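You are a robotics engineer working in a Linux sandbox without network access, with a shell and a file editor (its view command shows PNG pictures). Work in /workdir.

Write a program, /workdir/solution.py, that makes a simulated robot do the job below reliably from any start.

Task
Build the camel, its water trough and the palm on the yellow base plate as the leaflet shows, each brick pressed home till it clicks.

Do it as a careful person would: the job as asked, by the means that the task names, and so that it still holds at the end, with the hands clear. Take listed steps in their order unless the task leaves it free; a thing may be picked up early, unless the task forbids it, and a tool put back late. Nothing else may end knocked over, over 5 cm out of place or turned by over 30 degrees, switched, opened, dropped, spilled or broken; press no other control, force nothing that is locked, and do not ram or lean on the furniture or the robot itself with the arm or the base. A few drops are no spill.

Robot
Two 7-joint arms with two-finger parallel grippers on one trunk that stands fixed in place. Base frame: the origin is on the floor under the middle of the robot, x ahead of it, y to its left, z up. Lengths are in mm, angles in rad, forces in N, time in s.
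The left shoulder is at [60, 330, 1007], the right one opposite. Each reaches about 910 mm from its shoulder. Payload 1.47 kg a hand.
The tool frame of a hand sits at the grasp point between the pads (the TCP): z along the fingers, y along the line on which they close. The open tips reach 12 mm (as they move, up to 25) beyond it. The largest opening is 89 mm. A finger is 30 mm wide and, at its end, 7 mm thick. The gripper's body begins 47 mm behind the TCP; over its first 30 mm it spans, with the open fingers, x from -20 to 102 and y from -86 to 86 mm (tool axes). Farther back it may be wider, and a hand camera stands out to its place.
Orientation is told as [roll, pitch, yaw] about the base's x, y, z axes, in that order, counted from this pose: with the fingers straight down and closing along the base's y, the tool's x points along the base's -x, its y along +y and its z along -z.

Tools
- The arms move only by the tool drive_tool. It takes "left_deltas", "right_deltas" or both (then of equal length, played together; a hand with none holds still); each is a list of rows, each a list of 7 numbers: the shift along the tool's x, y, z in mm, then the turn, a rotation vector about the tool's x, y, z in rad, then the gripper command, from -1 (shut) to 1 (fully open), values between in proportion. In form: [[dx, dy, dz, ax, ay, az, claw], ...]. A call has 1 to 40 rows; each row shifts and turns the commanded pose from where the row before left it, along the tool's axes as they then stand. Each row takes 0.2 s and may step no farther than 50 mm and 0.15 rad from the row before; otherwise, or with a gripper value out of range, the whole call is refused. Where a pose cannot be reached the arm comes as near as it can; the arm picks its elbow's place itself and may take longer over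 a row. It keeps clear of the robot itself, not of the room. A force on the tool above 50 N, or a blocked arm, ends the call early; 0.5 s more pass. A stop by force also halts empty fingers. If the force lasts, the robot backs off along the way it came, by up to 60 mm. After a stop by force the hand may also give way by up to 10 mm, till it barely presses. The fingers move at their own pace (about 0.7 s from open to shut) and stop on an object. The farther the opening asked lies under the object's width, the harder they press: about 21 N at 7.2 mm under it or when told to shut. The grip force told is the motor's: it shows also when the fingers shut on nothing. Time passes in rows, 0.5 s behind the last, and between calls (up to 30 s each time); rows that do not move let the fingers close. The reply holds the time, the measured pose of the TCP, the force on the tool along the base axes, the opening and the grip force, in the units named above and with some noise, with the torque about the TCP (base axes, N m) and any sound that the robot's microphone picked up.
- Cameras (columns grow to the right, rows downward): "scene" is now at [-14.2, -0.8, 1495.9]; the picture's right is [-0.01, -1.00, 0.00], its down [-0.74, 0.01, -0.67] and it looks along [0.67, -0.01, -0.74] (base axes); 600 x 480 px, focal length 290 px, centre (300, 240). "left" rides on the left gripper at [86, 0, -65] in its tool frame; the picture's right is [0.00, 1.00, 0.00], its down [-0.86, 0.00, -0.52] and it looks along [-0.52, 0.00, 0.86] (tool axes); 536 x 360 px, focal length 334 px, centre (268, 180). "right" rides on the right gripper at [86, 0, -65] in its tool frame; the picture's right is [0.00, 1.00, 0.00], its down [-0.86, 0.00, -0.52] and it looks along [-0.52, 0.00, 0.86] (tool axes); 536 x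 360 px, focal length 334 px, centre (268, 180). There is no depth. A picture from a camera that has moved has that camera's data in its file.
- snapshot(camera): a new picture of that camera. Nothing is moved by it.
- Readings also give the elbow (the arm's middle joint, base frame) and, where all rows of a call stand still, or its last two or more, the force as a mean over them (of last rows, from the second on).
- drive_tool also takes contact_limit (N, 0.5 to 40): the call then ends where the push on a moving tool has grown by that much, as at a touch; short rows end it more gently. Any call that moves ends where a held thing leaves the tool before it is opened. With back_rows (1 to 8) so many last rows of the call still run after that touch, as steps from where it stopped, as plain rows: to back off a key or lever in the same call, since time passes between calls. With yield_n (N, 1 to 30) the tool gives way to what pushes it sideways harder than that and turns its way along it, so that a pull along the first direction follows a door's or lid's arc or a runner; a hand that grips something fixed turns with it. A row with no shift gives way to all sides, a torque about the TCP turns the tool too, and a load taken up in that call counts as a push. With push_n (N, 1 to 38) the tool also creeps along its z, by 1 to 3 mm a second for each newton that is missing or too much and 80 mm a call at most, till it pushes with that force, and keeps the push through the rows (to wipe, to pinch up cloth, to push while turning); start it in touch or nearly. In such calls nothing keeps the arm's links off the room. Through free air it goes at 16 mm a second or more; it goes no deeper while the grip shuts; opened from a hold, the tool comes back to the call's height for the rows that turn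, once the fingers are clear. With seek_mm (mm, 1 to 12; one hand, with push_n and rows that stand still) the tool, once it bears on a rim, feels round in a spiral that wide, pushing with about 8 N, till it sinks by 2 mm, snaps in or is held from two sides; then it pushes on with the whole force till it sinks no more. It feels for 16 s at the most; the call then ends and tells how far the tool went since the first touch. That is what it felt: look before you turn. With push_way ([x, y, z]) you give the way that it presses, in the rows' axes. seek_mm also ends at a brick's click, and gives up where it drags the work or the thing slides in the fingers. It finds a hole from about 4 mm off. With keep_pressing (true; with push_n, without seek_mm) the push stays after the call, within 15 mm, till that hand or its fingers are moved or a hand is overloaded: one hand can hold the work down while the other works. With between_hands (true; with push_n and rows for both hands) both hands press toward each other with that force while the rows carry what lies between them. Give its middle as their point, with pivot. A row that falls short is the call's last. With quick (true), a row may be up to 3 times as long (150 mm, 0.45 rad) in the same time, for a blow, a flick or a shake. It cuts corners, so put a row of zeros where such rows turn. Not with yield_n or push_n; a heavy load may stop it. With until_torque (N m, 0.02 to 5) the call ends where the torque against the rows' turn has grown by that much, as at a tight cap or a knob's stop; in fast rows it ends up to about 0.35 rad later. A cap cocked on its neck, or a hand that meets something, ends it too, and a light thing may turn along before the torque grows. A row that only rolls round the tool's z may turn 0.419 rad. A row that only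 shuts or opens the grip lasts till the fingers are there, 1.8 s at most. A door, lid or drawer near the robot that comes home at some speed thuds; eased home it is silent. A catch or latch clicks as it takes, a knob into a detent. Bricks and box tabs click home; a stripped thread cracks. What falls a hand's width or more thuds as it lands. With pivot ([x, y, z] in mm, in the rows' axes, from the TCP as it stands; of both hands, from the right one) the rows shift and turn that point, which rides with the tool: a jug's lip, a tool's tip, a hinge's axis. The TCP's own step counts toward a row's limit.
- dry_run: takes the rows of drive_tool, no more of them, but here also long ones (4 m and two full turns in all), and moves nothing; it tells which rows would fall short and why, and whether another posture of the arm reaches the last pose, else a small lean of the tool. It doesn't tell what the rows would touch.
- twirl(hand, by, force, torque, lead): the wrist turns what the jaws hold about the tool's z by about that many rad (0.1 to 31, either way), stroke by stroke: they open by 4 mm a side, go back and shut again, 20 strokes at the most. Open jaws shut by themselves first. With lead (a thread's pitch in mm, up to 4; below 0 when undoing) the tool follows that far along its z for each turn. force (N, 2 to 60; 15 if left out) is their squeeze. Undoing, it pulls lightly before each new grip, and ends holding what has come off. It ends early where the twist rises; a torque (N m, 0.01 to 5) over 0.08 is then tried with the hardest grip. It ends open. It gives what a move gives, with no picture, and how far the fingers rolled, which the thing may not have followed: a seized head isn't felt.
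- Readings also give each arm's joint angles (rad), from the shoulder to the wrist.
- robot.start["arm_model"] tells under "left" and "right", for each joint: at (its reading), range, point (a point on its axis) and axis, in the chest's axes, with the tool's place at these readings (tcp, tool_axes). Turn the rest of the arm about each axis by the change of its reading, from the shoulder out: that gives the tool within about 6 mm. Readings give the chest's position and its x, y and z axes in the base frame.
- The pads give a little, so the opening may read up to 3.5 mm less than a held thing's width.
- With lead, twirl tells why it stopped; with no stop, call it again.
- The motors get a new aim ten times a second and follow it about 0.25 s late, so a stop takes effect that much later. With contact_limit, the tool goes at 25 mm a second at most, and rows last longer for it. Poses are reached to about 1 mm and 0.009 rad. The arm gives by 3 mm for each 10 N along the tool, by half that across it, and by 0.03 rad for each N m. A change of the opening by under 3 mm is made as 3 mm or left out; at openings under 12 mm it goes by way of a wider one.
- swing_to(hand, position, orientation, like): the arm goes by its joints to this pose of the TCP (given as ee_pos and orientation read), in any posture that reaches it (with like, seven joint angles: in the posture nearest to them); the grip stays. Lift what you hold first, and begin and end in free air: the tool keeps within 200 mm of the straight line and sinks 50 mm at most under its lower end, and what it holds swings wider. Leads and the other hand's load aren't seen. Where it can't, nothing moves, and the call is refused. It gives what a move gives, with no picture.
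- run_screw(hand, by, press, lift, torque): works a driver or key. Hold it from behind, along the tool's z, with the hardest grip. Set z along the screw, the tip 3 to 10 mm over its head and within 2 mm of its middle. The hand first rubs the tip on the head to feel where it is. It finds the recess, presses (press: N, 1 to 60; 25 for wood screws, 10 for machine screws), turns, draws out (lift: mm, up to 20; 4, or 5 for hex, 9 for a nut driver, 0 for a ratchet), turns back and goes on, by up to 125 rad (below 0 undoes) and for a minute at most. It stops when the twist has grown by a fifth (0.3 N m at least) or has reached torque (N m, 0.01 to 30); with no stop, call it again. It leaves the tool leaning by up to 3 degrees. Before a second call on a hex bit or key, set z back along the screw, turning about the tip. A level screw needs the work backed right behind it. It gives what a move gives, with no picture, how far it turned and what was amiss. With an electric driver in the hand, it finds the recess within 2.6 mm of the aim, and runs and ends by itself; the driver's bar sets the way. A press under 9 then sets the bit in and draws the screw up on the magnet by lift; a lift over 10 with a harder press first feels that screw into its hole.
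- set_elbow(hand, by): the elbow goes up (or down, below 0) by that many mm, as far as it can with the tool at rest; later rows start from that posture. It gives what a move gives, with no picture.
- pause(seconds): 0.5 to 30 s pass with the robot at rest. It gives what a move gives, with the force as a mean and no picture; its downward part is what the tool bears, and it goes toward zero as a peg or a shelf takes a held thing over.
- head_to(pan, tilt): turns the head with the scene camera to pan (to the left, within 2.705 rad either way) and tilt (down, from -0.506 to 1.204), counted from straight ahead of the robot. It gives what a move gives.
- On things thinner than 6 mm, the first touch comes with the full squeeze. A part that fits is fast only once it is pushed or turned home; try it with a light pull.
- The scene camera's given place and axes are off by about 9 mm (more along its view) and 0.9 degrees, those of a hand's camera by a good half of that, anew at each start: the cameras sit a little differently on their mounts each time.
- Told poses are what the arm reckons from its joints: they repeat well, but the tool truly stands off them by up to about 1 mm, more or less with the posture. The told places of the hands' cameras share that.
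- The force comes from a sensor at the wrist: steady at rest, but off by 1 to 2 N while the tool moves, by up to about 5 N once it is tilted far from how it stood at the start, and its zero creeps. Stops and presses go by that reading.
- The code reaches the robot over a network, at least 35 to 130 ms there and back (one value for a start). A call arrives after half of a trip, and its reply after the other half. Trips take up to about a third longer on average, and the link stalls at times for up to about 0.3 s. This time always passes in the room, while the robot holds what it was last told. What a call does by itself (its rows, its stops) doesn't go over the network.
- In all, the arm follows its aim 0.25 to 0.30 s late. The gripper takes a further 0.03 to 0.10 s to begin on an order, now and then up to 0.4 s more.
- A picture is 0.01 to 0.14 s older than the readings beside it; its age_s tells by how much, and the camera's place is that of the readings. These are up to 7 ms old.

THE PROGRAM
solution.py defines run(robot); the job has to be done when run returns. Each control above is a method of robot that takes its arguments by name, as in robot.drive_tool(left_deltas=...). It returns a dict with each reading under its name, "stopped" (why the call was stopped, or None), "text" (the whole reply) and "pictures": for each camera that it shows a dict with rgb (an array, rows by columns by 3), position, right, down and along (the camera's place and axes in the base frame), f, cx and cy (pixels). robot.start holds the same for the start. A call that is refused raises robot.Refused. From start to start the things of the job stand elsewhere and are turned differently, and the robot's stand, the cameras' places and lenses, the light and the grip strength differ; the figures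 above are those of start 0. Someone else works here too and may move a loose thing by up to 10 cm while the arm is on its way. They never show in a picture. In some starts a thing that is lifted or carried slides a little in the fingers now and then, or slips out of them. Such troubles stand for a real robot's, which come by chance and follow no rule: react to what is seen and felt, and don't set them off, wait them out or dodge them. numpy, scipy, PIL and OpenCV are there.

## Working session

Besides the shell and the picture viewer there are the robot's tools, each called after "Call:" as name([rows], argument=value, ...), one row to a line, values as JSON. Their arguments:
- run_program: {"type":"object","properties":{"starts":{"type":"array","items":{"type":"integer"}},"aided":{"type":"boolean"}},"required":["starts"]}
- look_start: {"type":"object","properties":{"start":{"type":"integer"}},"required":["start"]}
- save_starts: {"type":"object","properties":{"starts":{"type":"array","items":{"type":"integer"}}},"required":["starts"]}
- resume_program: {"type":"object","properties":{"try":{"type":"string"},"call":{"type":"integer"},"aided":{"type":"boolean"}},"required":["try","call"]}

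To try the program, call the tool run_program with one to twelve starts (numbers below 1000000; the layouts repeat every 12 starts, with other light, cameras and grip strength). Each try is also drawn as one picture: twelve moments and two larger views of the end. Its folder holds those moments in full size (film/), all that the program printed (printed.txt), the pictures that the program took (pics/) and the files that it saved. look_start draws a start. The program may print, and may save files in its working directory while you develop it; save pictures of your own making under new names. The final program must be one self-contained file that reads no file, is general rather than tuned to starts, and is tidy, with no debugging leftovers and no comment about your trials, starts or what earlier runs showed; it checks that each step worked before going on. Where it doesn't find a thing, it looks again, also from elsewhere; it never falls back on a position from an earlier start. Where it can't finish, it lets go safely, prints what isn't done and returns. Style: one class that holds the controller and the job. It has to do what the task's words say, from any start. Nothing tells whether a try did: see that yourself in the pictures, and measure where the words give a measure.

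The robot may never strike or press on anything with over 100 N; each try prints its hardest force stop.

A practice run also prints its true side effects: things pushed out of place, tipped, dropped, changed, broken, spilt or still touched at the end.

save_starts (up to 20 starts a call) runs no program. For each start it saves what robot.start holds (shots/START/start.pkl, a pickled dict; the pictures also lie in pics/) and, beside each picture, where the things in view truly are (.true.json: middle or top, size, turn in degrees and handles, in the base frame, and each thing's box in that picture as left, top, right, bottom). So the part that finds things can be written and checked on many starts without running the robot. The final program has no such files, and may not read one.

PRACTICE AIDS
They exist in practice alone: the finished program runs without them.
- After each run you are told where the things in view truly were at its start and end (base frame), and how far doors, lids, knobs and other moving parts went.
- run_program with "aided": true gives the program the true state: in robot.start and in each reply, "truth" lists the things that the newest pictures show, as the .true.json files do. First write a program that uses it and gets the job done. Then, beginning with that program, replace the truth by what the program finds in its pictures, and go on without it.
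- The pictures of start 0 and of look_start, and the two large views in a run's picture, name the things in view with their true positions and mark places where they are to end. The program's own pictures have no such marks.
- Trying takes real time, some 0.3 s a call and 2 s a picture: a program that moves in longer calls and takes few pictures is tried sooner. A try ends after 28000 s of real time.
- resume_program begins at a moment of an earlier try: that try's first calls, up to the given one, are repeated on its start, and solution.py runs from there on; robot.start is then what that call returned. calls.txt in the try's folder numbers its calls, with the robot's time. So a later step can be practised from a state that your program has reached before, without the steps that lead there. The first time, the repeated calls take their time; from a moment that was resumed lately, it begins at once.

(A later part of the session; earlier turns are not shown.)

```bash
cd /workdir && sed -n 1,430p b_core.py
```

```text
def table_front(view, near):
    """The pose of the middle of the table's front edge (x away from the robot) and half its length."""
    x, y = np.meshgrid(np.arange(-450, 150, 4.0) + near[0, 3], np.arange(-900, 900, 4.0) + near[1, 3], indexing="ij")
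    top = SimpleNamespace(light=sample(view.light, project(view, np.dstack([x, y, np.full(x.shape, near[2, 3])]))))
    middle = np.hypot(x - near[0, 3], y - near[1, 3]) < 120
    light = balanced(top, middle)
    bare = grown(shrunk((light.min(2) > 0.6 * light.max(2)) & (light.max(2) > 0.3), 2), 2)
    labels = cv2.connectedComponents(bare.astype(np.uint8))[1]
    table = labels == np.bincount(labels[bare & middle]).argmax()
    x, y = x[table.argmax(0), 0][table.any(0)], y[0, table.any(0)]
    inner = abs(y - near[1, 3]) < 300
    line = least_squares(lambda p: x[inner] - np.polyval(p, y[inner]), (0, np.median(x[inner])), loss="cauchy").x
    edge = y[abs(x - np.polyval(line, y)) < 12]
    right, left = max(np.split(edge, np.flatnonzero(np.diff(edge) > 150) + 1), key=len)[[0, -1]]
    middle = (left + right) / 2
    return flat(np.polyval(line, middle), middle, near[2, 3], -np.arctan(line[0])), (left - right) / 2


# ---------------------------------------------------------------- the hand and the job

HANDS = ("right", "left")
DOWN = frame(turn=(np.pi, 0, 0))  # fingers down, camera towards +x
WIDE, NARROW = 88.7, 9.0  # openings
TABLE_GUESS = 740.0  # only where the search begins: the height is measured by touch
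PLATE, LEAFLET = [("plate", SAME)], [("leaflet", SAME)]
SPARE = 8.0  # how much wider than a brick the fingers open
BACK = flat(0, 0, -45)  # from a grip to the pose that looks at it
FACES = [frame(turn=(x * np.pi / 2, y * np.pi / 2, 0)) for x, y in ((0, 0), (2, 0), (1, 0), (-1, 0), (0, 1), (0, -1))]

# The leaflet's steps: colour, shape, middle along the plate (+ is the palm's end), level,
# quarter turns, and the place along the plate over which the brick is held and pressed.
STEPS = [SimpleNamespace(colour=colour, shape=shape, held_at=held_at,
                         place=flat(along, 0, PLATE_HEIGHT + level * HEIGHT, quarters * np.pi / 2))
         for colour, shape, along, level, quarters, held_at in (
             ("brown", "2x2", -80, 0, 0, -80), ("brown", "2x2", -16, 0, 0, -16), ("blue", "2x2", 48, 0, 0, 48),
             ("orange", "2x2", -80, 1, 0, -80), ("orange", "2x2", -16, 1, 0, -16),
             ("orange", "2x8", -32, 2, 0, -48),
             ("orange", "2x2 sloped", -80, 3, 2, -78), ("red", "2x2", -48, 3, 0, -47),
             ("orange", "2x2 sloped", -16, 3, 0, -15),
             ("white", "2x2", -48, 4, 0, -48), ("orange", "2x2", 16, 3, 0, 17),
             ("orange", "2x2", 16, 4, 0, 16), ("orange", "2x3 sloped", 24, 5, 0, 16),
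             ("brown", "2x2", 96, 0, 0, 96), ("brown", "2x2", 96, 1, 0, 96),
             ("brown", "2x2", 96, 2, 0, 96), ("brown", "2x2", 96, 3, 0, 96),
             ("green", "2x4", 96, 4, 1, 96), ("green", "2x4", 96, 5, 0, 96), ("green", "2x2", 96, 6, 0, 96))]
FINISHED = PLATE + [(step.shape, step.place) for step in STEPS]


def share_seen(view, shape, place):
    """The share of a part that is in the picture and not behind the fingers or what stands fixed."""
    points = apply(place, MODELS[shape].points)
    seen = (sample(view.free, project(view, points)) > 0) & (norm(points - view.camera[:3, 3], axis=1) < 520)
    for other, pose in view.fixed:
        seen &= ~behind_hull(apply(inv(pose), points), apply(inv(pose), view.camera[:3, 3]), MODELS[other].bounds)
    return seen.mean()


def covered(view, parts):
    """The pixels of the parts, with a margin."""
    mask = np.zeros(view.free.shape, bool)
    for part in parts:
        mask |= silhouette(view, *part)
    return grown(mask, 2 * view.scale)


def note_colour(view, brick):
    """Glare pales a brick, so its colour is taken from the picture that shows it purest."""
    light = view.shares[shrunk(silhouette(view, brick.shape, brick.place), 2) & view.seen]
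    purity = purity_of(light)
    if len(light) > 30 and purity.mean() > brick.purity:
        brick.colour = str(colours_of(np.median(light[purity >= np.percentile(purity, 60)], 0)))
        brick.purity = purity.mean()


def doubt(brick):
    """Lets the next good picture decide anew about a brick's colour, shape and place."""
    brick.purity, brick.distance = -1.0, np.inf


def tool(position, heading, lean=(0, 0)):
    """A hand's pose from the way its camera stands out and its lean (a level rotation vector)."""
    return frame(position, (*lean, 0)) @ flat(0, 0, 0, heading) @ DOWN


def tip(opening):
    """How far the fingertips reach beyond the grasp point."""
    return np.interp(opening, (0, 16, 32, 48, 64, 82.8, WIDE), (24.5, 25.1, 24.9, 23.3, 20.2, 14.7, 12.4))


def finger_points(opening, side):
    end = tip(opening)
    return np.array([(x, side * (opening / 2 + y), z)
                     for z, thick in ((end, 7.5), (end - 10, 9.5), (end - 20, 12), (end - 30, 19), (-47, 42))
                     for y in (0, thick) for x in np.linspace(-15, 15, 7)])


def hand_points(opening):
    """Points on the outside of the fingers, gripper, camera and wrist, in the tool's frame."""
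    wide = max(opening / 2 + 42, 60)
    body = product((-20, 20), np.linspace(-wide, wide, 9), (-47, -77))
    camera = product(np.linspace(40, 102, 4), (-22, 0, 22), (-47, -90))
    wrist = [(r * np.cos(angle), 58 * np.sin(angle), z) for angle in np.arange(12) * np.pi / 6
             for r, z in ((40, -80), (42, -115), (45, -150), (55, -190), (58, -230), (58, -270))]
    return np.vstack([finger_points(opening, 1), finger_points(opening, -1), *body, *camera, *wrist])


def width_in(hold, shape):
    """The width between the pads of a part that has this pose in the tool's frame."""
    return np.ptp(apply(hold, MODELS[shape].outer)[:, 1])


def gap(points, shape, place):
    """The least distance from the points to a part; the leaflet gets a margin."""
    bounds = MODELS[shape].bounds
    distance = (apply(inv(place), points) @ bounds[:, :3].T - bounds[:, 3]).max(1).min()
    return distance - (8 if shape == "leaflet" else 0)


def body_points(shape, place):
    model = MODELS[shape]
    return apply(place, np.vstack([model.outer, model.corners.mean(0), model.points[model.kinds == EDGE][::3]]))


@cache
def pressing_poses(number):
    """The tool's poses on the plate that can press home the brick of a step."""
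    step, poses = STEPS[number], []
    for heading in (0, 180) if "sloped" in step.shape else (0, 180, 90, -90):
        for height in (29, 33):
            pose = flat(step.held_at, 0, step.place[2, 3] + height, np.radians(heading)) @ DOWN
            width = width_in(inv(pose) @ step.place, step.shape)
            points = apply(pose, hand_points(min(width + SPARE, WIDE)))
            if width < 70 and min(gap(points, *part) for part in FINISHED[:number + 1]) > 2.5:
                poses.append(pose)
                break
    return poses


def on_studs(step, pose, shift=0):
    """From a pressing pose the one in which the fingers, held together, rest on the brick's studs."""
    return flat(step.held_at + shift, 0, step.place[2, 3] + HEIGHT + STUD_HEIGHT + tip(NARROW), yaw_of(pose)) @ DOWN


def moving_grips(shape, place):
    """Ways to take a brick just to move it, however it lies; the plainest come first.

    Each is the tool's pose on the brick, and the brick's pose in the tool's frame once the pads have closed.
    """
    grips, up = [], place[2, :3]
    for closing in np.vstack([np.eye(3), -np.eye(3)]):
        by_lip, by_studs = closing[0] != 0 and "sloped" in shape, closing[2] != 0
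        if abs(closing @ up) > 0.72 or by_studs and "sloped" in shape:
            continue
        along, base = np.cross(closing, up) / norm(np.cross(closing, up)), np.eye(4)
        base[:3, :3] = np.c_[along, closing, np.cross(along, closing)]
        points = apply(inv(base), MODELS[shape].outer)
        length, width, height = np.ptp(points, axis=0)
        base = base @ flat(*(points.min(0) + (length / 2, width / 2, 0)))
        for roll, pitch, high, shift in product((0, 8, -8), (0, 10, -10, 20, -20, 30, -30), (0, 8.5), (0, -40, 40)):
            if width > 70 or by_lip and (roll or high) or shift and length < 120:
                continue
            floor = 1.2 if by_lip and up[2] > 0.7 else max(height - 19.4 - 1.5 * bool(pitch or roll), 2.5) + high
            poses = []
            for lean in (roll, 0):
                pose = frame(turn=(0, -np.radians(pitch), 0)) @ frame(turn=(np.radians(lean), 0, 0)) @ DOWN
                fingers = np.vstack([finger_points(width + abs(lean), side) for side in (1, -1)])
                x, y, _ = apply(pose, (-8 * np.sign(pitch), 0, tip(width) - 6))
                poses.append(base @ flat(shift - x, -y, floor - apply(pose, fingers)[:, 2].min()) @ pose)
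            cost = abs(pitch) + 5 * (abs(roll) + high) + 25 * (by_lip or by_studs) + abs(shift) / 3
            grips.append((cost + 100 * abs(closing @ up), poses[0], inv(poses[1])))
    return [grip[1:] for grip in sorted(grips, key=lambda grip: grip[0])]


def resting_face(place):
    """Which of FACES is nearest to lying on the ground."""
    return int(np.argmax([(place @ face)[2, 2] for face in FACES]))


def settled(shape, place, table):
    """The pose of a brick that has sunk onto its lowest face."""
    face = FACES[resting_face(place)]
    place = flat(*place[:3, 3], yaw_of(place @ face)) @ inv(face)
    return raised(place, table - apply(place, MODELS[shape].outer)[:, 2].min())


def setting_down(hold, shape):
    """The pose over level ground in which to let go of a held brick: as upright as the hand allows, leaning to +x."""
    studs = hold[:3, 2]
    way = studs[:2] + (0.2 * (studs[2] > 0.7), 1e-9)
    hand, body = hand_points(width_in(hold, shape) + SPARE), apply(hold, MODELS[shape].outer)
    for lean in np.minimum(np.radians(range(60, -1, -5)), np.arccos(np.clip(-studs[2], -1, 1))):
        up = np.r_[way / norm(way) * np.sin(lean), -np.cos(lean)]
        lowest = min((hand @ up - np.where(hand[:, 2] > 0, 1, 8)).min(), (body @ up).min())
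        if lowest > (body @ up).min() - 4:
            break
    across = np.cross(up, studs + 1e-3 * hold[:3, 0])
    level = frame(hold[:3, 3] + up * (lowest - hold[:3, 3] @ up))
    level[:3, :3] = np.c_[np.cross(across, up) / norm(across), across / norm(across), up]
    return inv(level) @ hold


def name(brick):
    return f"{brick.colour} {brick.shape} brick"


class CamelBuilder:
    """Finds the plate and the bricks, brings the plate within reach of both hands and builds on it."""

    def __init__(self, robot):
        self.robot, self.reading = robot, robot.start
        self.aim = {hand: self.pose(hand) for hand in HANDS}  # the commanded poses
        self.opening = dict.fromkeys(HANDS, WIDE)
        self.mount = dict.fromkeys(HANDS, SAME)  # true camera poses in the told ones
        axes = np.array(robot.start["chest axes"])
        self.shoulder = {hand: robot.start["chest position"] + robot.start["arm_model"][hand]["point"][0] @ axes
                         for hand in HANDS}
        self.active = None  # the hand that is out over the table
        self.held = None  # what it holds: a part, with its pose in the tool's frame as "hold"
        self.table, self.front, self.half_width = TABLE_GUESS, None, None
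        self.plate = self.site = self.leaflet = None
        self.built = list(PLATE)  # shapes and their places on the plate
        self.joints = 0  # clicks heard, less pops
        self.loose = []  # bricks not built in: colour, shape, place, and whether they have fallen
        self.searches = Counter()  # how often each kind of brick was looked for in vain
        self.headings = [90, -90, 0, 45, -45]  # taken in turn, so that a new search sees from elsewhere

    # ------------------------------------------------------------ readings and rows

    def pose(self, hand):
        pose = frame(self.reading[hand + "_ee_pos"],
                     Rotation.from_euler("xyz", self.reading[hand + "_orientation"]).as_rotvec())
        return pose @ frame(turn=(0, np.pi, 0))

    def force(self, hand):
        return np.array(self.reading[hand + "_force"], float)

    def grips(self, hand, width):
        return abs(self.reading[hand + "_width"] + 1 - width) < 4

    def call(self, control, **arguments):
        """Uses a control of the robot, and counts the joints that click home or pop loose."""
        self.reading = {**self.reading, "heard": "", **getattr(self.robot, control)(**arguments)}
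        self.joints += self.reading["heard"].count("click") - self.reading["heard"].count("pop")
        return self.reading

    def check_hold(self):
        if self.held is not None and not self.grips(self.active, width_in(self.held.hold, self.held.shape)):
            raise InterruptedError(f"the {name(self.held)} has slipped out of the {self.active} hand")

    def drive(self, hand, poses, opening=None, **options):
        """Plays one commanded pose a row; gives the reason if the call was stopped."""
        if opening is not None:
            self.opening[hand] = opening
        claw = float(np.clip(2 * self.opening[hand] / WIDE - 1, -1, 1))
        for first in range(0, len(poses), 40):
            chain = [self.aim[hand]] + poses[first:first + 40]
            steps = [inv(here) @ there for here, there in zip(chain, chain[1:])]
            rows = [[*step[:3, 3].tolist(), *turn_of(step).tolist(), claw] for step in steps]
            stopped = self.call("drive_tool", **{hand + "_deltas": rows}, **options)["stopped"]
            self.aim[hand] = self.pose(hand) if stopped else chain[-1]
            self.check_hold()
            if stopped:
                return stopped
        return None

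    def set_opening(self, hand, opening):
        self.drive(hand, [self.aim[hand]] * 2, opening)

    def bearing(self, hand, pose):
        x, y, _ = pose[:3, 3] - self.shoulder[hand]
        return np.arctan2(y, x)

    def split(self, hand, pose, roll=0.0):
        """Position, heading and lean of a pose; of all like headings the one nearest to the wrist's roll."""
        axis = np.cross(-UP, pose[:3, 2])
        lean = axis[:2] * np.arctan2(norm(axis), -pose[2, 2]) / max(norm(axis), 1e-9)
        near = self.bearing(hand, pose) + roll
        return np.r_[pose[:3, 3], near + wrapped(yaw_of(frame(turn=(*-lean, 0)) @ pose) - near), lean]

    def here(self, hand):
        roll = self.reading[hand + "_joint angles"][6]
        return self.split(hand, self.aim[hand], roll if hand == "left" else -roll)

    @staticmethod
    def leg(start, end, step=45.0):
        """Poses on the straight way between two split poses, the end included."""
        way = end - start
        count = int(max(norm(way[:3]) / step, (abs(way[3]) + norm(way[4:])) / 0.14)) + 1
        return [tool(v[:3], v[3], v[4:]) for v in np.linspace(start, end, count + 1)[1:]]

    def catch_up(self, hand, slack):
        """Where a pose wasn't reached, the robot counts on from where the hand is."""
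        miss = inv(self.aim[hand]) @ self.pose(hand)
        if norm(miss[:3, 3]) > slack or norm(turn_of(miss)) > slack / 120:
            self.aim[hand] = self.pose(hand)

    def move(self, hand, goal, opening=None, step=45.0, **options):
        """A straight move that ends unloaded; gives the reason if it was stopped."""
        start = self.here(hand)
        end = self.split(hand, goal, start[3] - self.bearing(hand, goal))
        stopped = self.drive(hand, self.leg(start, end, step), opening, **options)
        self.catch_up(hand, 4)
        return stopped

    def withdraw(self, hand, height, opening=None):
        goal = raised(self.pose(hand), height)
        for _ in range(3):
            if not self.move(hand, goal, opening, step=15):
                break

    # ------------------------------------------------------------ reach and room

    def reaches(self, hand, pose, spare=0):
        """Whether the arm reaches the pose without its wrist rolling to the stop."""
        wrist = pose[:3, 3] - 247 * pose[:3, 2] - self.shoulder[hand]
        along = wrist @ pose[:3, 2]
        roll = self.split(hand, pose)[3] - self.bearing(hand, pose)
        return np.hypot(along, norm(wrist - along * pose[:3, 2]) - 76) < 644 - spare and abs(roll) < np.pi - 0.45

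    def model_parts(self):
        return [(shape, self.plate @ place) for shape, place in self.built]

    def screens(self, but=None):
        return [(brick.shape, brick.place) for brick in self.loose if brick is not but]

    def carried(self):
        return [(self.held.shape, self.pose(self.active) @ self.held.hold)] if self.held else []

    def room(self, points, but=None, model=True):
        """The least distance from the points to the things on the table."""
        parts = self.screens(but) + [("leaflet", self.leaflet)] * (self.leaflet is not None)
        if model and self.plate is not None:
            parts += self.model_parts()
        low = points[points[:, 2] < max(self.table + 60, points[:, 2].min() + 1)]
        return min([gap(low if place[2, 3] < self.table + 8 and shape != "leaflet" else points,
                        shape, place) for shape, place in parts], default=np.inf)

    def on_table(self, points, margin):
        local = apply(inv(self.front), points)
        return (local[..., 0] > margin) & (local[..., 0] < 430) & (abs(local[..., 1]) < self.half_width - margin)

    def outline(self, hand, opening=None):
        """Points on the hand and on what it holds, in the tool's frame."""
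        if self.held is None or hand != self.active:
            return hand_points(self.reading[hand + "_width"] if opening is None else opening)
        hold, shape = self.held.hold, self.held.shape
        return np.vstack([hand_points(width_in(hold, shape)), body_points(shape, hold)])

    def route(self, hand, goal, opening):
        """The lowest way to the goal that keeps clear of everything: up, across and down."""
        start, end = self.here(hand), self.split(hand, goal)
        points = np.vstack([self.outline(hand), self.outline(hand, opening)])
        for back, lift in product((0, 70, 140), range(0, 220, 15)):
            first, last = start.copy(), end.copy()
            first[2], last[2] = np.maximum((start[2], end[2]), min(start[2], end[2]) + lift)
            corners = [start, first, last, end]
            if back:
                corners[2:2] = [first - (back, 0, 0, 0, 0, 0), last - (back, 0, 0, 0, 0, 0)]
            across = [pose for one, other in zip(corners[1:-2], corners[2:-1]) for pose in self.leg(one, other, 14)]
            swept = np.vstack([apply(pose, points) for pose in across])
            if min(self.room(swept), swept[:, 2].min() - self.table) > 10:
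                legs = [self.leg(one, other) for one, other in zip(corners, corners[1:]) if norm(other - one) > 1e-6]
                return [pose for leg in legs for pose in leg + leg[-1:]] or [goal]
        return None

    def approach(self, hand, goal, opening=None):
        """Follows the route to the goal; true once there, None if there is no route."""
        for _ in range(3):
            poses = self.route(hand, goal, opening)
            if poses is None:
                return None
            stopped = self.drive(hand, poses, opening)
            self.catch_up(hand, 4)
            miss = inv(goal) @ self.pose(hand)
            if not stopped and norm(miss[:3, 3]) < 6 and norm(turn_of(miss)) < 0.04:
                return True
        return False

    def travel(self, hand, goal, opening=None):
        """Takes the hand to the goal, with the other one out of the way; true once it is there."""
        if self.active is not None and (self.active != hand or self.reading[hand + "_joint angles"][5] < 0):
            self.park(self.active)
        self.active = hand
        there = self.approach(hand, goal, opening)
        if there is False and self.park(hand) is not None:
            self.active = hand
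            there = self.approach(hand, goal, opening)
        return bool(there)

    def park(self, hand):
        """Takes the hand up and to its side, and sets the arm right if its elbow or wrist has wandered."""
        side = np.sign(self.shoulder[hand][1])
        goal = tool(self.shoulder[hand] + (500, side * 170, -15), -np.pi / 2)
        self.active = hand
        there = self.approach(hand, goal)
        joints = self.reading[hand + "_joint angles"]
        awkward = joints[1] < 0.1 or abs(joints[2]) > 0.6 or joints[5] < 0
        if awkward and there is not None and apart(goal, self.pose(hand)) < 100:
            angles = Rotation.from_matrix((goal @ frame(turn=(0, np.pi, 0)))[:3, :3]).as_euler("xyz")
            with suppress(self.robot.Refused):
                self.call("swing_to", hand=hand, position=goal[:3, 3].tolist(), orientation=angles.tolist(),
                          like=[-0.3, 0.4, 0, 1.4, 0, 1.3, -1.5 * side])
                self.aim[hand] = goal
                self.catch_up(hand, 4)
        if self.held is None:
            self.active = None
        return there

    # ------------------------------------------------------------ seeing

    def look(self, hand):
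        """A picture from the hand, once it has come to rest."""
        self.call("pause", seconds=0.5)
        self.catch_up(hand, 1.5)
        view = make_view(self.call("snapshot", camera=hand)["pictures"][hand], self.mount[hand])
        self.check_hold()
        view.tool, view.marked = self.pose(hand), None
        for side in (1, -1):
            finger = apply(view.tool, finger_points(self.reading[hand + "_width"], side))
            view.free[grown(shadow(view, finger), 2)] = 0
        return view

    def overview(self, hand, spot, distance, headings=(-90, 90, 0, -45, 45, -135, 135, 180)):
        """Looks at a spot on the table from about that far, from the first side that the hand can get to."""
        for heading, pitch in product(np.radians(headings), np.radians((0, 15, -15))):
            pose = flat(*spot[:2], self.table, heading) @ frame(turn=(0, -pitch, 0)) @ DOWN
            aside = 0.4 * distance if self.held and self.held.shape == "2x8" else 0
            pose = pose @ flat(0.42 * distance - 86, aside, 65 - 0.91 * distance)
            opening = None if self.held else WIDE
```

```bash
cd /workdir && sed -n 430,790p b_core.py; cat dbg.py; cat dev.py; ls runs/023_start38 runs/023_start38/pics | head -120; grep -c snapshot runs/023_start38/calls.txt; grep -n snapshot runs/023_start38/calls.txt | cat -n | sed -n 25,50p
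```

```text
            opening = None if self.held else WIDE
            if self.reaches(hand, pose) and self.room(apply(pose, hand_points(WIDE))) > 15:
                if self.travel(hand, pose, opening):
                    return self.look(hand)
        return None

    def scan_scene(self):
        """The scene picture with a first guess of the plate in it."""
        for pan, tilt in ((0, 0.82), (0, 0.65), (0.4, 0.82), (-0.4, 0.82)):
            self.call("head_to", pan=pan, tilt=tilt)
            view = make_view(self.call("snapshot", camera="scene")["pictures"]["scene"])
            spots = ground_map(view, self.table)
            region = (abs(spots[..., 0] - 750) < 250) & (abs(spots[..., 1]) < 500)
            for patch in patches(view, grown(yellow(balanced(view, region)) & region, 1), self.table + 8, 5000):
                if 190 < patch.length < 260:
                    return view, raised(facing(patch.pose, (0, -1)), -8)
        raise RuntimeError("the yellow base plate can't be seen")

    def fit_model(self, view, screens=()):
        """Fits the plate with what is built on it near its known pose; true if it is there."""
        screens = self.screens() + self.carried() + list(screens)
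        start = flat(*self.plate[:2, 3], self.table, yaw_of(self.plate))
        pose = search(view, self.built, turned(start, (0, -1.5, 1.5)), 6, screens, coarse=2)
        pose = refine(view, self.built, pose, (3, 3, 1, 0.002, 0.002, 0.03), screens)
        scores = [quality(view, self.built, other, screens) for other in stud_steps(pose)]
        if scores[0] < max(0.45, max(scores) - 0.04):
            return False
        self.plate = pose
        return True

    def fit_hold(self, view):
        """Fits how the held brick sits between the pads, where it may have slid; true if it is seen there."""
        pads = view.tool @ frame((0, 0, 15), (np.pi / 2, 0, 0))
        parts = [(self.held.shape, inv(pads) @ view.tool @ self.held.hold)]
        fits = [refine(view, parts, pads, (1, 0.3, 0.3, 0.005, 0.005, 0.01))]
        fits.append(search(view, parts, turned(pads, range(-30, 31, 3)), 14, coarse=2))
        fits[1] = refine(view, parts, fits[1], (3, 3, 0.3, 0.005, 0.005, 0.05))
        scores = [quality(view, parts, pose) for pose in fits]
        slid = int(scores[1] > scores[0] + 0.015)
        if scores[slid] > 0.4:
            self.held.hold = inv(view.tool) @ fits[slid] @ parts[0][1]
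        return scores[slid] > 0.4

    def spot_model(self, view, heights=(0,)):
        """Finds the plate anywhere in a picture by its colour; true if it is there."""
        spots = ground_map(view, self.table)
        usable = (view.free > 0) & self.on_table(spots, 0) & ~silhouette(view, "leaflet", self.leaflet)
        if not usable.any():
            return False
        fits, screens = [], self.carried()
        for patch in patches(view, grown(yellow(balanced(view, usable)) & usable, 3), self.table + 8, 2000)[:2]:
            for height in heights:
                starts = turned(raised(facing(patch.pose, self.plate[:2, 0]), height - 8), range(-6, 7, 2))
                pose = search(view, self.built, starts, 24, screens, coarse=2)
                pose = refine(view, self.built, pose, (3, 3, 3, 0, 0, 0.03), screens)
                pose = count_studs(view, self.built, pose, screens)
                pose = refine(view, self.built, pose, (3, 3, 3, 0, 0, 0.03), screens)
                fits.append((quality(view, self.built, pose, screens), pose))
        score, pose = max(fits, key=lambda fit: fit[0], default=(0, None))
        if score > 0.42:
            self.plate = pose
        return score > 0.42

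    def find_model(self, hand):
        """Looks for the plate around its last known place."""
        for shift, headings in (((0, 0), (180, 0, -90, 90)), ((0, -110), (-90, 0)), ((0, 110), (90, 0))):
            view = self.overview(hand, self.plate[:2, 3] + shift, 380, headings)
            if view is not None and self.spot_model(view):
                return view
        raise RuntimeError("the base plate is lost")

    def calibrate(self, hand):
        """Finds how the hand's camera really sits, from views of the plate on all sides."""
        for _ in range(3):
            view = self.overview(hand, self.plate[:2, 3], 340, (-90, 90, 0) if hand == "right" else (90, -90, 0))
            if view is not None and self.spot_model(view, (0, -12, 12)):
                views = self.views_round(hand, view)
                if len(views) >= 4 and self.solve_mount(hand, views) < 0.8:
                    return views
            self.mount[hand] = SAME
            self.park(hand)
            self.plate = self.scan_scene()[1]
        raise RuntimeError(f"the {hand} camera can't be calibrated on the plate")

    def views_round(self, hand, first):
        """The first view and views of the plate from four sides, each with the plate's pose as its camera sees it."""
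        views = []
        bearing = self.bearing(hand, self.plate)
        outward = np.array([np.cos(bearing), np.sin(bearing), 0])
        centre = self.plate[:3, 3] - 55 * outward + 95 * UP
        for roll in (None, *np.radians((-135, -45, 45, 135)) * (1 if hand == "right" else -1)):
            if roll is not None:
                poses = (tool(centre, bearing + roll, np.cross(outward, UP)[:2] * lean) for lean in (0, 0.2, 0.35, 0.5))
                if not any(self.reaches(hand, pose, 5) and self.travel(hand, pose) for pose in poses):
                    continue
            view = first if roll is None else self.look(hand)
            pose = search(view, PLATE, turned(self.plate, (-1, 0, 1)), 14, coarse=2)
            for _ in range(2):
                pose = count_studs(view, PLATE, refine(view, PLATE, pose, (4, 4, 4, 0.02, 0.02, 0.02)))
            if quality(view, PLATE, pose) > 0.45:
                view.plate, view.told = inv(view.camera) @ pose, view.camera @ inv(self.mount[hand])
                views.append(view)
                self.solve_mount(hand, views)
        return views

    def solve_mount(self, hand, views):
        """Fits the camera's mount and the plate's pose to the views; gives the mean error left."""
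        corners, start = MODELS["plate"].corners, flat(*self.plate[:2, 3], self.table, yaw_of(self.plate))

        def errors(v):
            plate, mount = start @ flat(v[6], v[7], 0, v[8]), frame(v[:3], v[3:6])
            misses = [(apply(view.told @ mount @ view.plate, corners) - apply(plate, corners)).ravel()
                      * (150 / norm(view.plate[:3, 3])) for view in views]
            return np.concatenate(misses + [v[:3] * 0.1, v[3:6] * 100])

        fit = least_squares(errors, np.zeros(9))
        self.mount[hand], self.plate = frame(fit.x[:3], fit.x[3:6]), start @ flat(fit.x[6], fit.x[7], 0, fit.x[8])
        for view in views:
            view.camera = view.told @ self.mount[hand]
        return abs(fit.fun).mean()

    def feel_table(self, hand, views):
        """Measures the table's height by touching a spot near the plate, which a look then shows to be bare."""
        view, shifts = views[0], sorted(product(range(-180, 1, 20), range(-180, 181, 20)), key=norm)
        for _ in range(3):
            self.read_table(view)
            touches = (tool((*self.plate[:2, 3] + shift, self.table + tip(NARROW)), -np.pi / 2) for shift in shifts)
            touch = next((pose for pose in touches if self.on_table(pose[:3, 3], 30) and self.reaches(hand, pose, 20)
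                          and self.room(apply(pose, hand_points(NARROW))) > 25), None)
            if touch is None or not self.travel(hand, raised(touch, 40), NARROW):
                break
            touched = self.move(hand, raised(touch, -25), step=2.5, contact_limit=3)
            error = self.pose(hand)[2, 3] - touch[2, 3]
            self.withdraw(hand, 60)
            view = self.look(hand)
            spots = project(view, apply(touch, list(product(range(-16, 17, 4), range(-12, 13, 4), [tip(NARROW)]))))
            if touched and coloured(sample(balanced(view, view.free > 0), spots)).mean() < 0.05:
                self.table += error
                self.solve_mount(hand, views)
                self.loose = []
                self.read_table(views[0])
                return
            view = self.find_model(hand)
        raise RuntimeError("the table's height can't be felt")

    def explore(self):
        """Finds the table, the plate and the leaflet, and calibrates both hands' cameras."""
        for hand in HANDS:
            self.park(hand)
        scene, self.plate = self.scan_scene()
        guess = self.plate
        self.front, self.half_width = table_front(scene, guess)
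        self.leaflet = locate(scene, LEAFLET, turned(flat(guess[0, 3] + 180, guess[1, 3], self.table),
                                                     range(-33, 34, 3)), 220, coarse=2)[0]
        views = self.calibrate("right")
        shift = flat(*(self.plate - guess)[:2, 3], 0)
        self.front, self.leaflet = shift @ self.front, shift @ self.leaflet
        self.feel_table("right", views)
        self.front[2, 3] = self.leaflet[2, 3] = self.table
        view = self.overview("right", self.leaflet[:2, 3] - (70, 0), 400, (180, 135, -90))
        if view is not None:
            pose, score = locate(view, LEAFLET, turned(self.leaflet, np.arange(-6, 6.1, 0.75)), 35, coarse=2)
            self.leaflet = pose if score > 0.45 else self.leaflet
            self.read_table(view)
        self.survey("right")
        self.calibrate("left")
        self.survey("left")

    def survey(self, hand, headings=None):
        """Looks over the hand's side of the table; gives the views."""
        side, views = np.sign(self.shoulder[hand][1]), []
        for y in (130, 280, 430):
            view = self.overview(hand, apply(self.front, (165, side * y, 0)), 370,
                                 headings or (side * 90, -side * 90, 0))
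            if view is not None:
                self.read_table(view)
                views.append(view)
        return views

    def read_table(self, view):
        """Brings the list of loose bricks up to date from a hand's picture; finds those that stand on the table."""
        view.scale = view.f / norm(ground(view, view.centre, self.table) - view.camera[:3, 3])
        spots = ground_map(view, self.table)
        ranges = norm(spots - view.camera[:3, 3], axis=2)
        view.fixed = self.model_parts() + self.carried() + [("leaflet", self.leaflet)]
        view.seen = (view.free > 0) & (ranges < 520) & ~covered(view, view.fixed)
        unknown = view.seen & self.on_table(spots, 8)
        if unknown.sum() < 2000:
            return
        view.shares = balanced(view, unknown)
        self.loose = [brick for brick in self.loose if self.follow(view, brick)]
        marked = coloured(view.shares) | (norm(view.field, axis=2) > 0.5)
        view.marked = marked = shrunk(grown(marked & unknown, 4 * view.scale), 4 * view.scale)
        for _ in range(30):
            marked = marked & ~covered(view, self.screens())
            depth = inwardness(marked) * ranges / view.f
            pixel = np.unravel_index(depth.argmax(), depth.shape)
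            if depth[pixel] < 8.5:
                break
            spot = ground(view, pixel[::-1], self.table + 12)
            self.identify(view, flat(*spot[:2], self.table))
            marked &= norm(spots - spots[pixel], axis=2) > 12

    def near(self, brick):
        """The parts that may hide some of a brick."""
        parts = self.screens(brick) + self.model_parts()
        return [part for part in parts if 20 < apart(part[1], brick.place) < 150] + self.carried()

    def follow(self, view, brick):
        """Fits a known brick anew where the picture shows it well; false if it has gone."""
        if not brick.fallen and gap(brick.place[None, :3, 3] + 3 * UP, "plate", self.plate) < 0:
            return False
        if share_seen(view, brick.shape, brick.place) < 0.8:
            return True
        distance, colour = norm(view.camera[:3, 3] - brick.place[:3, 3]), brick.colour
        pose = flat(*brick.place[:2, 3], self.table)
        parts = [(brick.shape, inv(pose) @ brick.place)]
        pose, score = locate(view, parts, turned(pose, (0, -3, 3)), 4, self.near(brick))
        if score < 0.4:
            return score > 0.15 if brick.fallen else score > 0.25 and distance > 1.2 * brick.distance
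        if distance < 1.2 * brick.distance:
            brick.place = pose @ parts[0][1]
        if brick.fallen:
            return True
        note_colour(view, brick)
        if distance < 0.9 * brick.distance or brick.colour != colour:
            self.choose_shape(view, brick)
        return distance > 1.1 * brick.distance or not lacks_studs(view, brick.shape, brick.place, self.near(brick))

    def choose_shape(self, view, brick):
        """Of the bricks of its colour that could stand there, takes the one with most edges in the picture."""
        fits, screens = [], self.near(brick)
        for shape in sorted({step.shape for step in STEPS if step.colour == brick.colour}):
            half, parts = MODELS[shape].half, [(shape, SAME)]
            starts = turned(brick.place, range(0, 360 // len(symmetries(shape)), 90))
            pose, score = locate(view, parts, starts, half[0] - 3, screens, 2)
            if (abs(apply(inv(pose), brick.place[:3, 3])[:2]) < half).all():
                fits.append((score, len(agreement(view, parts, pose, screens)), shape, pose))
        if not fits:
            return False
        level = 0.62 * max(fit[0] for fit in fits)
        score, _, shape, pose = max(fits, key=lambda fit: (fit[0] - level) * fit[1])
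        if score < 0.45 or share_seen(view, shape, pose) < 0.9 or lacks_studs(view, shape, pose, screens):
            return False
        brick.shape, brick.place, brick.distance = shape, pose, norm(view.camera[:3, 3] - pose[:3, 3])
        return True

    def identify(self, view, spot):
        """Lists the brick that stands at a spot, if one does."""
        brick = SimpleNamespace(shape="2x2", place=spot, colour=None, purity=-1.0, fallen=False)
        brick.place = locate(view, [("2x2", SAME)], turned(spot, range(0, 90, 6)), 14, self.near(brick), 2)[0]
        note_colour(view, brick)
        if self.choose_shape(view, brick):
            points = apply(brick.place, MODELS[brick.shape].points)
            if all(gap(points, *part) > -4 for part in self.screens()):
                self.loose.append(brick)

    # ------------------------------------------------------------ missing bricks

    def needed(self):
        return Counter(map(name, STEPS[len(self.built) - 1:]))

    def lacks(self, wanted):
        """Whether fewer bricks of that kind are known than are still needed."""
        return name(wanted) in self.needed() - Counter(map(name, self.loose))

    def strays(self, view, colour):
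        """How many mm deep each pixel lies in a patch that no known part accounts for; the right colour adds to it."""
< truncated lines 269-316 >
...hape, place=place,
                                                  purity=1.0, distance=290, fallen=True))
                return True
            scores[near] = 0
        return False

    def stray_spots(self, views, wanted):
        """The places of the four stray patches that are most like the brick."""
        found, spots = [], []
        for view in views:
            if view is not None and view.marked is not None:
                depth = self.strays(view, wanted.colour)
                pixel = np.unravel_index(depth.argmax(), depth.shape)
                found.append((depth[pixel], ground(view, pixel[::-1], self.table + 12)))
        for depth, spot in sorted(found, key=lambda patch: -patch[0]):
            if depth > 2.7 and all(norm(spot - other) > 60 for other in spots):
                spots.append(spot)
        return spots[:4]

    def hunt(self, wanted, spots=()):
        """Looks for a missing brick at the spots, all over the table, at kinds listed too often and on the model."""
        with suppress(RuntimeError):
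            self.find_model(self.active or "right")
        if any(self.seek(wanted, spot) for spot in spots):
            return
        self.headings.append(self.headings.pop(0))
        self.loose, views = [brick for brick in self.loose if not brick.fallen], []
        for brick in self.loose:
            doubt(brick)
        for hand in self.nearest_hands(self.pose(self.active or "right")):
            if self.lacks(wanted):
                views += self.survey(hand, self.headings)
        surplus = Counter(map(name, self.loose)) - self.needed()
        for brick in sorted(self.loose, key=lambda brick: brick.place[1, 3]):
            if self.lacks(wanted) and name(brick) in surplus:
                doubt(brick)
                views.append(self.overview(self.nearest_hands(brick.place)[0], brick.place[:3, 3], 230))
                if views[-1] is not None:
                    self.read_table(views[-1])
        for spot in self.stray_spots(views, wanted) + [self.plate[:3, 3]]:
            if self.lacks(wanted):
                self.seek(wanted, spot)
import sys,json,pickle,glob,time
exec(open('a_vis.py').read()+open('b_core.py').read()+open('c_job.py').read())
from t5 import pr,draw,mont
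np.set_printoptions(precision=2,suppress=True,linewidth=200)
class Fake:
    start=pickle.load(open('shots/0/start.pkl','rb'))
_c={}
def shots(run):
    if run not in _c: _c[run]=pickle.load(open(f'runs/{run}/dev.pkl','rb'))[0]
    return _c[run]
def picture(run,n):
    S=shots(run); k=[s[0] for s in S].index(n); hand=S[k][1]
    j=sum(s[1]==hand for s in S[:k])
    f=[f for f in sorted(glob.glob(f'runs/{run}/pics/*_{hand}.png'),key=lambda f:int(f.split('/')[-1].split('_')[0])) if '/000_' not in f][j]
    p=json.load(open(f[:-3]+'json')); p['rgb']=cv2.imread(f)[:,:,::-1].copy(); return p,S[k]
def at(run,n):
    "controller state and view just after the look with call number n"
    from copy import deepcopy
    p,(n,hand,T,w,st,truth)=picture(run,n); c=CamelBuilder(Fake)
    for k,v in deepcopy(st).items(): setattr(c,k,v)
    c.reading=dict(c.reading); c.reading[hand+'_width']=w; c.reading[hand+'_ee_pos']=T[:3,3]
    c.reading[hand+'_orientation']=Rotation.from_matrix((T@frame(turn=(0,-np.pi,0)))[:3,:3]).as_euler('xyz')
    c.robot=SimpleNamespace(snapshot=lambda camera:{'pictures':{hand:p}},pause=lambda **k:c.reading); c.active=hand
    v=c.look(hand); v.truth=truth; v.p=p; return c,v
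def overlay(c,v,scale=1.5):
    it=[([(b.shape,SAME)],b.place) for b in c.loose if apart(b.place,v.camera)<450]+[(c.built,c.plate)]
    if c.held is not None: it.append(([(c.held.shape,SAME)],v.tool@c.held.hold))
    return draw(v,it,scale)
if __name__=='__main__':
    run=sys.argv[1]; ns=eval(sys.argv[2]); sc=float(sys.argv[4]) if len(sys.argv)>4 else 1.5; ims=[]
    for n in ns:
        c,v=at(run,n); ims.append(overlay(c,v,sc) if len(sys.argv)<6 else cv2.resize(v.rgb.astype(np.uint8),None,fx=sc,fy=sc,interpolation=cv2.INTER_CUBIC))
    mont(ims,int(sys.argv[3]),'tmp/m.png',1,ns)


# ================================================================ DEV WRAPPER
import pickle, time, traceback, base64, builtins, warnings
from copy import deepcopy
warnings.filterwarnings("ignore", message="Gimbal")
np.set_printoptions(precision=2, suppress=True, linewidth=220)
LOG = []
def pr(T): return str(np.r_[T[:3, 3], np.degrees(Rotation.from_matrix(T[:3, :3]).as_euler('xyz'))].round(2).tolist()).replace(',', '')
def fmt(a):
    if isinstance(a, np.ndarray) and a.shape == (4, 4): return pr(a)
    if isinstance(a, SimpleNamespace):
        if hasattr(a, 'grip'): return 'way(%s %s grip%s cost %.0f)' % (a.hand, fmt(a.brick), pr(a.grip), a.cost)
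        if hasattr(a, 'colour'): return '<%s %s %s%s>' % (a.colour, a.shape, pr(a.place), ' FALLEN' * getattr(a, 'fallen', 0))
        if hasattr(a, 'clicked'): return '%s sunk %.1f level %.1f' % (a.clicked, a.sunk, a.level)
        return '<view>'
    if isinstance(a, float): return '%.2f' % a
    if isinstance(a, (list, tuple)): return '(' + ' '.join(fmt(x) for x in a) + ')'
    return str(a)[:100]
class Proxy:
    def __init__(s, robot): s.r, s.n, s.start, s.Refused, s.t, s.depth = robot, 0, robot.start, robot.Refused, robot.start['clock'], 0; s.f = open('log.txt', 'w'); s.ctx = None; s.truth = None
    def log(s, *a): s.f.write('%4d %6.1f %s%s\n' % (s.n, s.t, ' ' * s.depth, ' '.join(str(x) for x in a))); s.f.flush()
    def __getattr__(s, k):
        def call(**kw):
            r = getattr(s.r, k)(**kw); s.n += 1; s.t = r.get('clock', s.t)
            if k != 'drive_tool' and r.get('heard'): s.log('HEARD', k, r['heard'])
            if r.get('truth'): s.truth = r['truth']
            if k == 'swing_to': s.log('SWING', kw['hand'], r[kw['hand'] + '_joint angles'], r['text'][-150:].replace('\n', ' '))
            if k == 'drive_tool':
                h = 'left' if 'left_deltas' in kw else 'right'; extra = ''
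                if s.ctx is not None:
                    P = frame(r[h + '_ee_pos'], Rotation.from_euler('xyz', r[h + '_orientation']).as_rotvec()) @ frame(turn=(0, np.pi, 0))
                    extra = 'REL' + pr(inv(s.ctx) @ P)
                if extra or r['stopped'] or r.get('heard') or VERBOSE or 'out of reach' in r['text']:
                    s.log('.', h[0], len(kw[h + '_deltas']), extra or r[h + '_ee_pos'], 'F', r[h + '_force'], 'M', r[h + '_moment'], 'w', r[h + '_width'], 'g', r[h + '_gripper_force'], r.get('heard', ''), (r['stopped'] or '')[:90], 'OUT OF REACH' * ('out of reach' in r['text']))
            return r
        return call
VERBOSE = False
KEEP = 'mount table front half_width plate site leaflet built loose active held opening joints searches'.split()
def room_plate(s, p): return gap(np.r_[p[:2, 3], s.table + 3][None], 'plate', s.plate)
class Dev(CamelBuilder):
    shots = []; states = {}; drops = Counter()
    def watch(s):
        if time.process_time() > CPU: raise RuntimeError('dev cpu limit')
    def clearance(s, *a): s.watch(); return super().clearance(*a)
    def call(s, *a, **k): s.watch(); return super().call(*a, **k)
    def state(s): return deepcopy({k: getattr(s, k) for k in KEEP})
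    def look(s, hand):
        v = super().look(hand); s.shots.append((s.robot.n, hand, v.tool, s.reading[hand + '_width'], s.state(), s.robot.truth)); s.robot.log('LOOK', hand, pr(v.tool), 'J', np.array(s.reading[hand + '_joint angles']), np.array(s.reading[hand + '_elbow']).round()); return v
    def fit_model(s, view, *a):
        ok = super().fit_model(view, *a); s.robot.log('model', ok, pr(s.plate), 'q %.2f' % quality(view, s.built, s.plate, s.screens() + s.carried())); return ok
    def fit_hold(s, view):
        old = s.held.hold; ok = super().fit_hold(view); s.robot.log('hold', ok, s.held.hold[:3, 3], 'change', pr(s.held.hold @ inv(old)), 'q %.2f' % quality(view, [(s.held.shape, SAME)], view.tool @ s.held.hold)); return ok
    def read_table(s, view):
        old = {id(b): (name(b), b) for b in s.loose}; t = time.time(); super().read_table(view)
        new = [fmt(b) for b in s.loose if id(b) not in old or old[id(b)][0] != name(b)]; gone = [fmt(b) for n, b in old.values() if not any(b is o for o in s.loose)]
        if new or gone or time.time() - t > 2: s.robot.log('table', len(s.loose), 'new', new, 'gone', gone, '%.1fs' % (time.time() - t))
    def press(s, hand, goal):
        if len(s.built) in SLIDE:
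            d = frame(*SLIDE.pop(len(s.built))); new = inv(d) @ s.held.hold
            goal = goal @ s.held.hold @ inv(new); s.held.hold = new; s.robot.log('DEVSLIDE', pr(d))
        s.robot.ctx = goal
        try: r = super().press(hand, goal)
        finally: s.robot.ctx = None
        if r and r.clicked and PROBE:
            keep = s.plate, s.held.hold; seat = inv(s.plate) @ goal @ s.held.hold; v = s.look(hand); s.fit_hold(v); s.fit_model(v)
            s.robot.log('PROBE', hand, 'tool-frame bias', pr(s.held.hold @ inv(s.plate @ seat) @ v.tool), 'seat-frame', pr(inv(s.plate @ seat) @ v.tool @ s.held.hold))
        return r
    def press_from_above(s, hand, pose):
        s.robot.ctx = s.plate @ pose; j = s.joints
        try: super().press_from_above(hand, pose); return s.joints > j
        finally: s.robot.ctx = None
    def drive(s, hand, poses, opening=None, **options):
        if s.held is not None and DROP and len(poses) > 3 and not options and s.rng.random() < DROP and s.drops[name(s.held), len(s.built)] < 1 and len(s.built) not in NODROP:
            near = [i for i, p in enumerate(poses) if room_plate(s, p @ s.held.hold) < 25]
            i = s.rng.choice(near) if near and s.rng.random() < 0.75 else s.rng.integers(len(poses))
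            p = poses[i] @ s.held.hold
            if s.on_table(p[:3, 3], 55) and p[2, 3] > s.table + 25:
                s.drops[name(s.held), len(s.built)] += 1
                super().drive(hand, poses[:i + 1], opening); held, s.held = s.held, None
                t = s.rng.normal(0, 0.25, 3) * (s.rng.random() < 0.6)
                if s.rng.random() < 0.3 and s.room(apply(raised(s.aim[hand], 30) @ frame(turn=(0, -1, 0)), hand_points(40))) > 10: t = np.array([0, -1.0, 0])
                super().drive(hand, [raised(s.aim[hand], 30 * k / 8 * t.any()) @ frame(turn=t * k / 8) for k in range(1, 9)])
                s.robot.log('DEVDROP', name(held), pr(s.pose(hand) @ held.hold))
                super().drive(hand, [s.aim[hand]] * 3, min(WIDE, width_in(held.hold, held.shape) + 14)); super().drive(hand, [s.aim[hand]] * 3, 0); s.held = held; s.check_hold()
        return super().drive(hand, poses, opening, **options)
    def advance(s):
        s.states[s.robot.n] = s.state(); s.robot.log('== ADVANCE step', len(s.built), name(STEPS[len(s.built) - 1]), 'cpu %.0f' % time.process_time()); s.save(); return super().advance()
    def save(s): pickle.dump((s.shots, s.states), open('dev.pkl', 'wb'))
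def traced(n):
    inner = getattr(Dev, n)
    def f(s, *a, **k):
        s.robot.log('>', n, *[fmt(x) for x in a]); s.robot.depth += 1
        try: r = inner(s, *a, **k)
        finally: s.robot.depth -= 1
        if r is not None: s.robot.log('<', n, fmt(r))
        return r
    setattr(Dev, n, f)
for n in TRACE if 'TRACE' in dir() else 'calibrate feel_table survey pick put_down shift bring_plate line_up press hangs_on standing_proud press_from_above let_down hunt seek fit_stray press_again inspect find_model spot_model choose_site let_go'.split(): 
    if hasattr(Dev, n): traced(n)
_travel = Dev.travel
def travel(s, hand, goal, opening=None):
    ok = _travel(s, hand, goal, opening)
    if not ok: s.robot.log('TRAVEL FAILED', hand, pr(goal), 'at', pr(s.pose(hand)), s.reading[hand + '_joint angles'])
    return ok
Dev.travel = travel
SLIDE = {}; CPU = 900; DROP = 0; NODROP = (); PROBE = False; RESUME = None; STOP = 99
def run(robot):
    p = Proxy(robot); c = Dev(p); c.rng = np.random.default_rng(sum(int(q['rgb'].sum()) for q in robot.start.get('pictures', {}).values()))
    if RESUME:
        for k, v in pickle.loads(base64.b64decode(RESUME)).items(): setattr(c, k, v)
        c.explore = lambda: None
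    adv = c.advance
    def advance():
        if len(c.built) > STOP: raise RuntimeError('dev stop')
        adv()
    c.advance = advance
    try: c.run()
    except Exception: p.log(traceback.format_exc()); print(traceback.format_exc()[-200:])
    c.save(); print('built', len(c.built) - 1, 'calls', p.n, 'clock', p.t, 'cpu %.0f' % time.process_time())
runs/023_start38:
calls.txt
film
film.png
pics
printed.txt
solution.py

runs/023_start38/pics:
000_left.json
000_left.png
000_right.json
000_right.png
000_scene.json
000_scene.png
008_scene.json
008_scene.png
011_right.json
011_right.png
015_right.json
015_right.png
019_right.json
019_right.png
022_right.json
022_right.png
026_right.json
026_right.png
033_right.json
033_right.png
037_right.json
037_right.png
041_right.json
041_right.png
045_right.json
045_right.png
048_right.json
048_right.png
054_left.json
054_left.png
058_left.json
058_left.png
061_left.json
061_left.png
065_left.json
065_left.png
069_left.json
069_left.png
073_left.json
073_left.png
076_left.json
076_left.png
080_left.json
080_left.png
085_right.json
085_right.png
094_right.json
094_right.png
1001_left.json
1001_left.png
1005_left.json
1005_left.png
1008_left.json
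1008_left.png
1016_right.json
1016_right.png
1025_right.json
1025_right.png
1029_left.json
1029_left.png
1037_left.json
1037_left.png
103_right.json
103_right.png
1040_left.json
1040_left.png
1044_left.json
1044_left.png
1047_left.json
1047_left.png
1050_left.json
1050_left.png
1054_left.json
1054_left.png
1057_left.json
1057_left.png
1060_left.json
1060_left.png
1064_left.json
1064_left.png
1067_left.json
1067_left.png
1070_left.json
1070_left.png
1075_left.json
1075_left.png
1078_left.json
1078_left.png
1081_left.json
1081_left.png
1085_left.json
1085_left.png
1088_left.json
1088_left.png
1091_left.json
1091_left.png
1095_left.json
1095_left.png
1098_left.json
1098_left.png
112_right.json
112_right.png
115_right.json
115_right.png
124_right.json
124_right.png
128_right.json
128_right.png
143_right.json
143_right.png
146_right.json
239
    25	101:101 192.1 s snapshot
    26	104:104 194.6 s snapshot
    27	118:118 206.4 s snapshot
    28	121:121 208.7 s snapshot
    29	137:137 222.4 s snapshot
    30	141:141 231.1 s snapshot
    31	149:149 243.5 s snapshot
    32	152:152 246.8 s snapshot
    33	167:167 259.7 s snapshot
    34	171:171 266.9 s snapshot
    35	179:179 277.2 s snapshot
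    36	182:182 280.3 s snapshot
    37	197:197 292.9 s snapshot
    38	200:200 297.4 s snapshot
    39	208:208 307.4 s snapshot
    40	224:224 321.4 s snapshot
    41	227:227 326.7 s snapshot
    42	235:235 338.4 s snapshot
    43	238:238 341.7 s snapshot
    44	254:254 355.5 s snapshot
    45	258:258 368.1 s snapshot
    46	266:266 381.6 s snapshot
    47	273:273 395.9 s snapshot
    48	281:281 407.2 s snapshot
    49	297:297 423.0 s snapshot
    50	309:309 434.9 s snapshot
```

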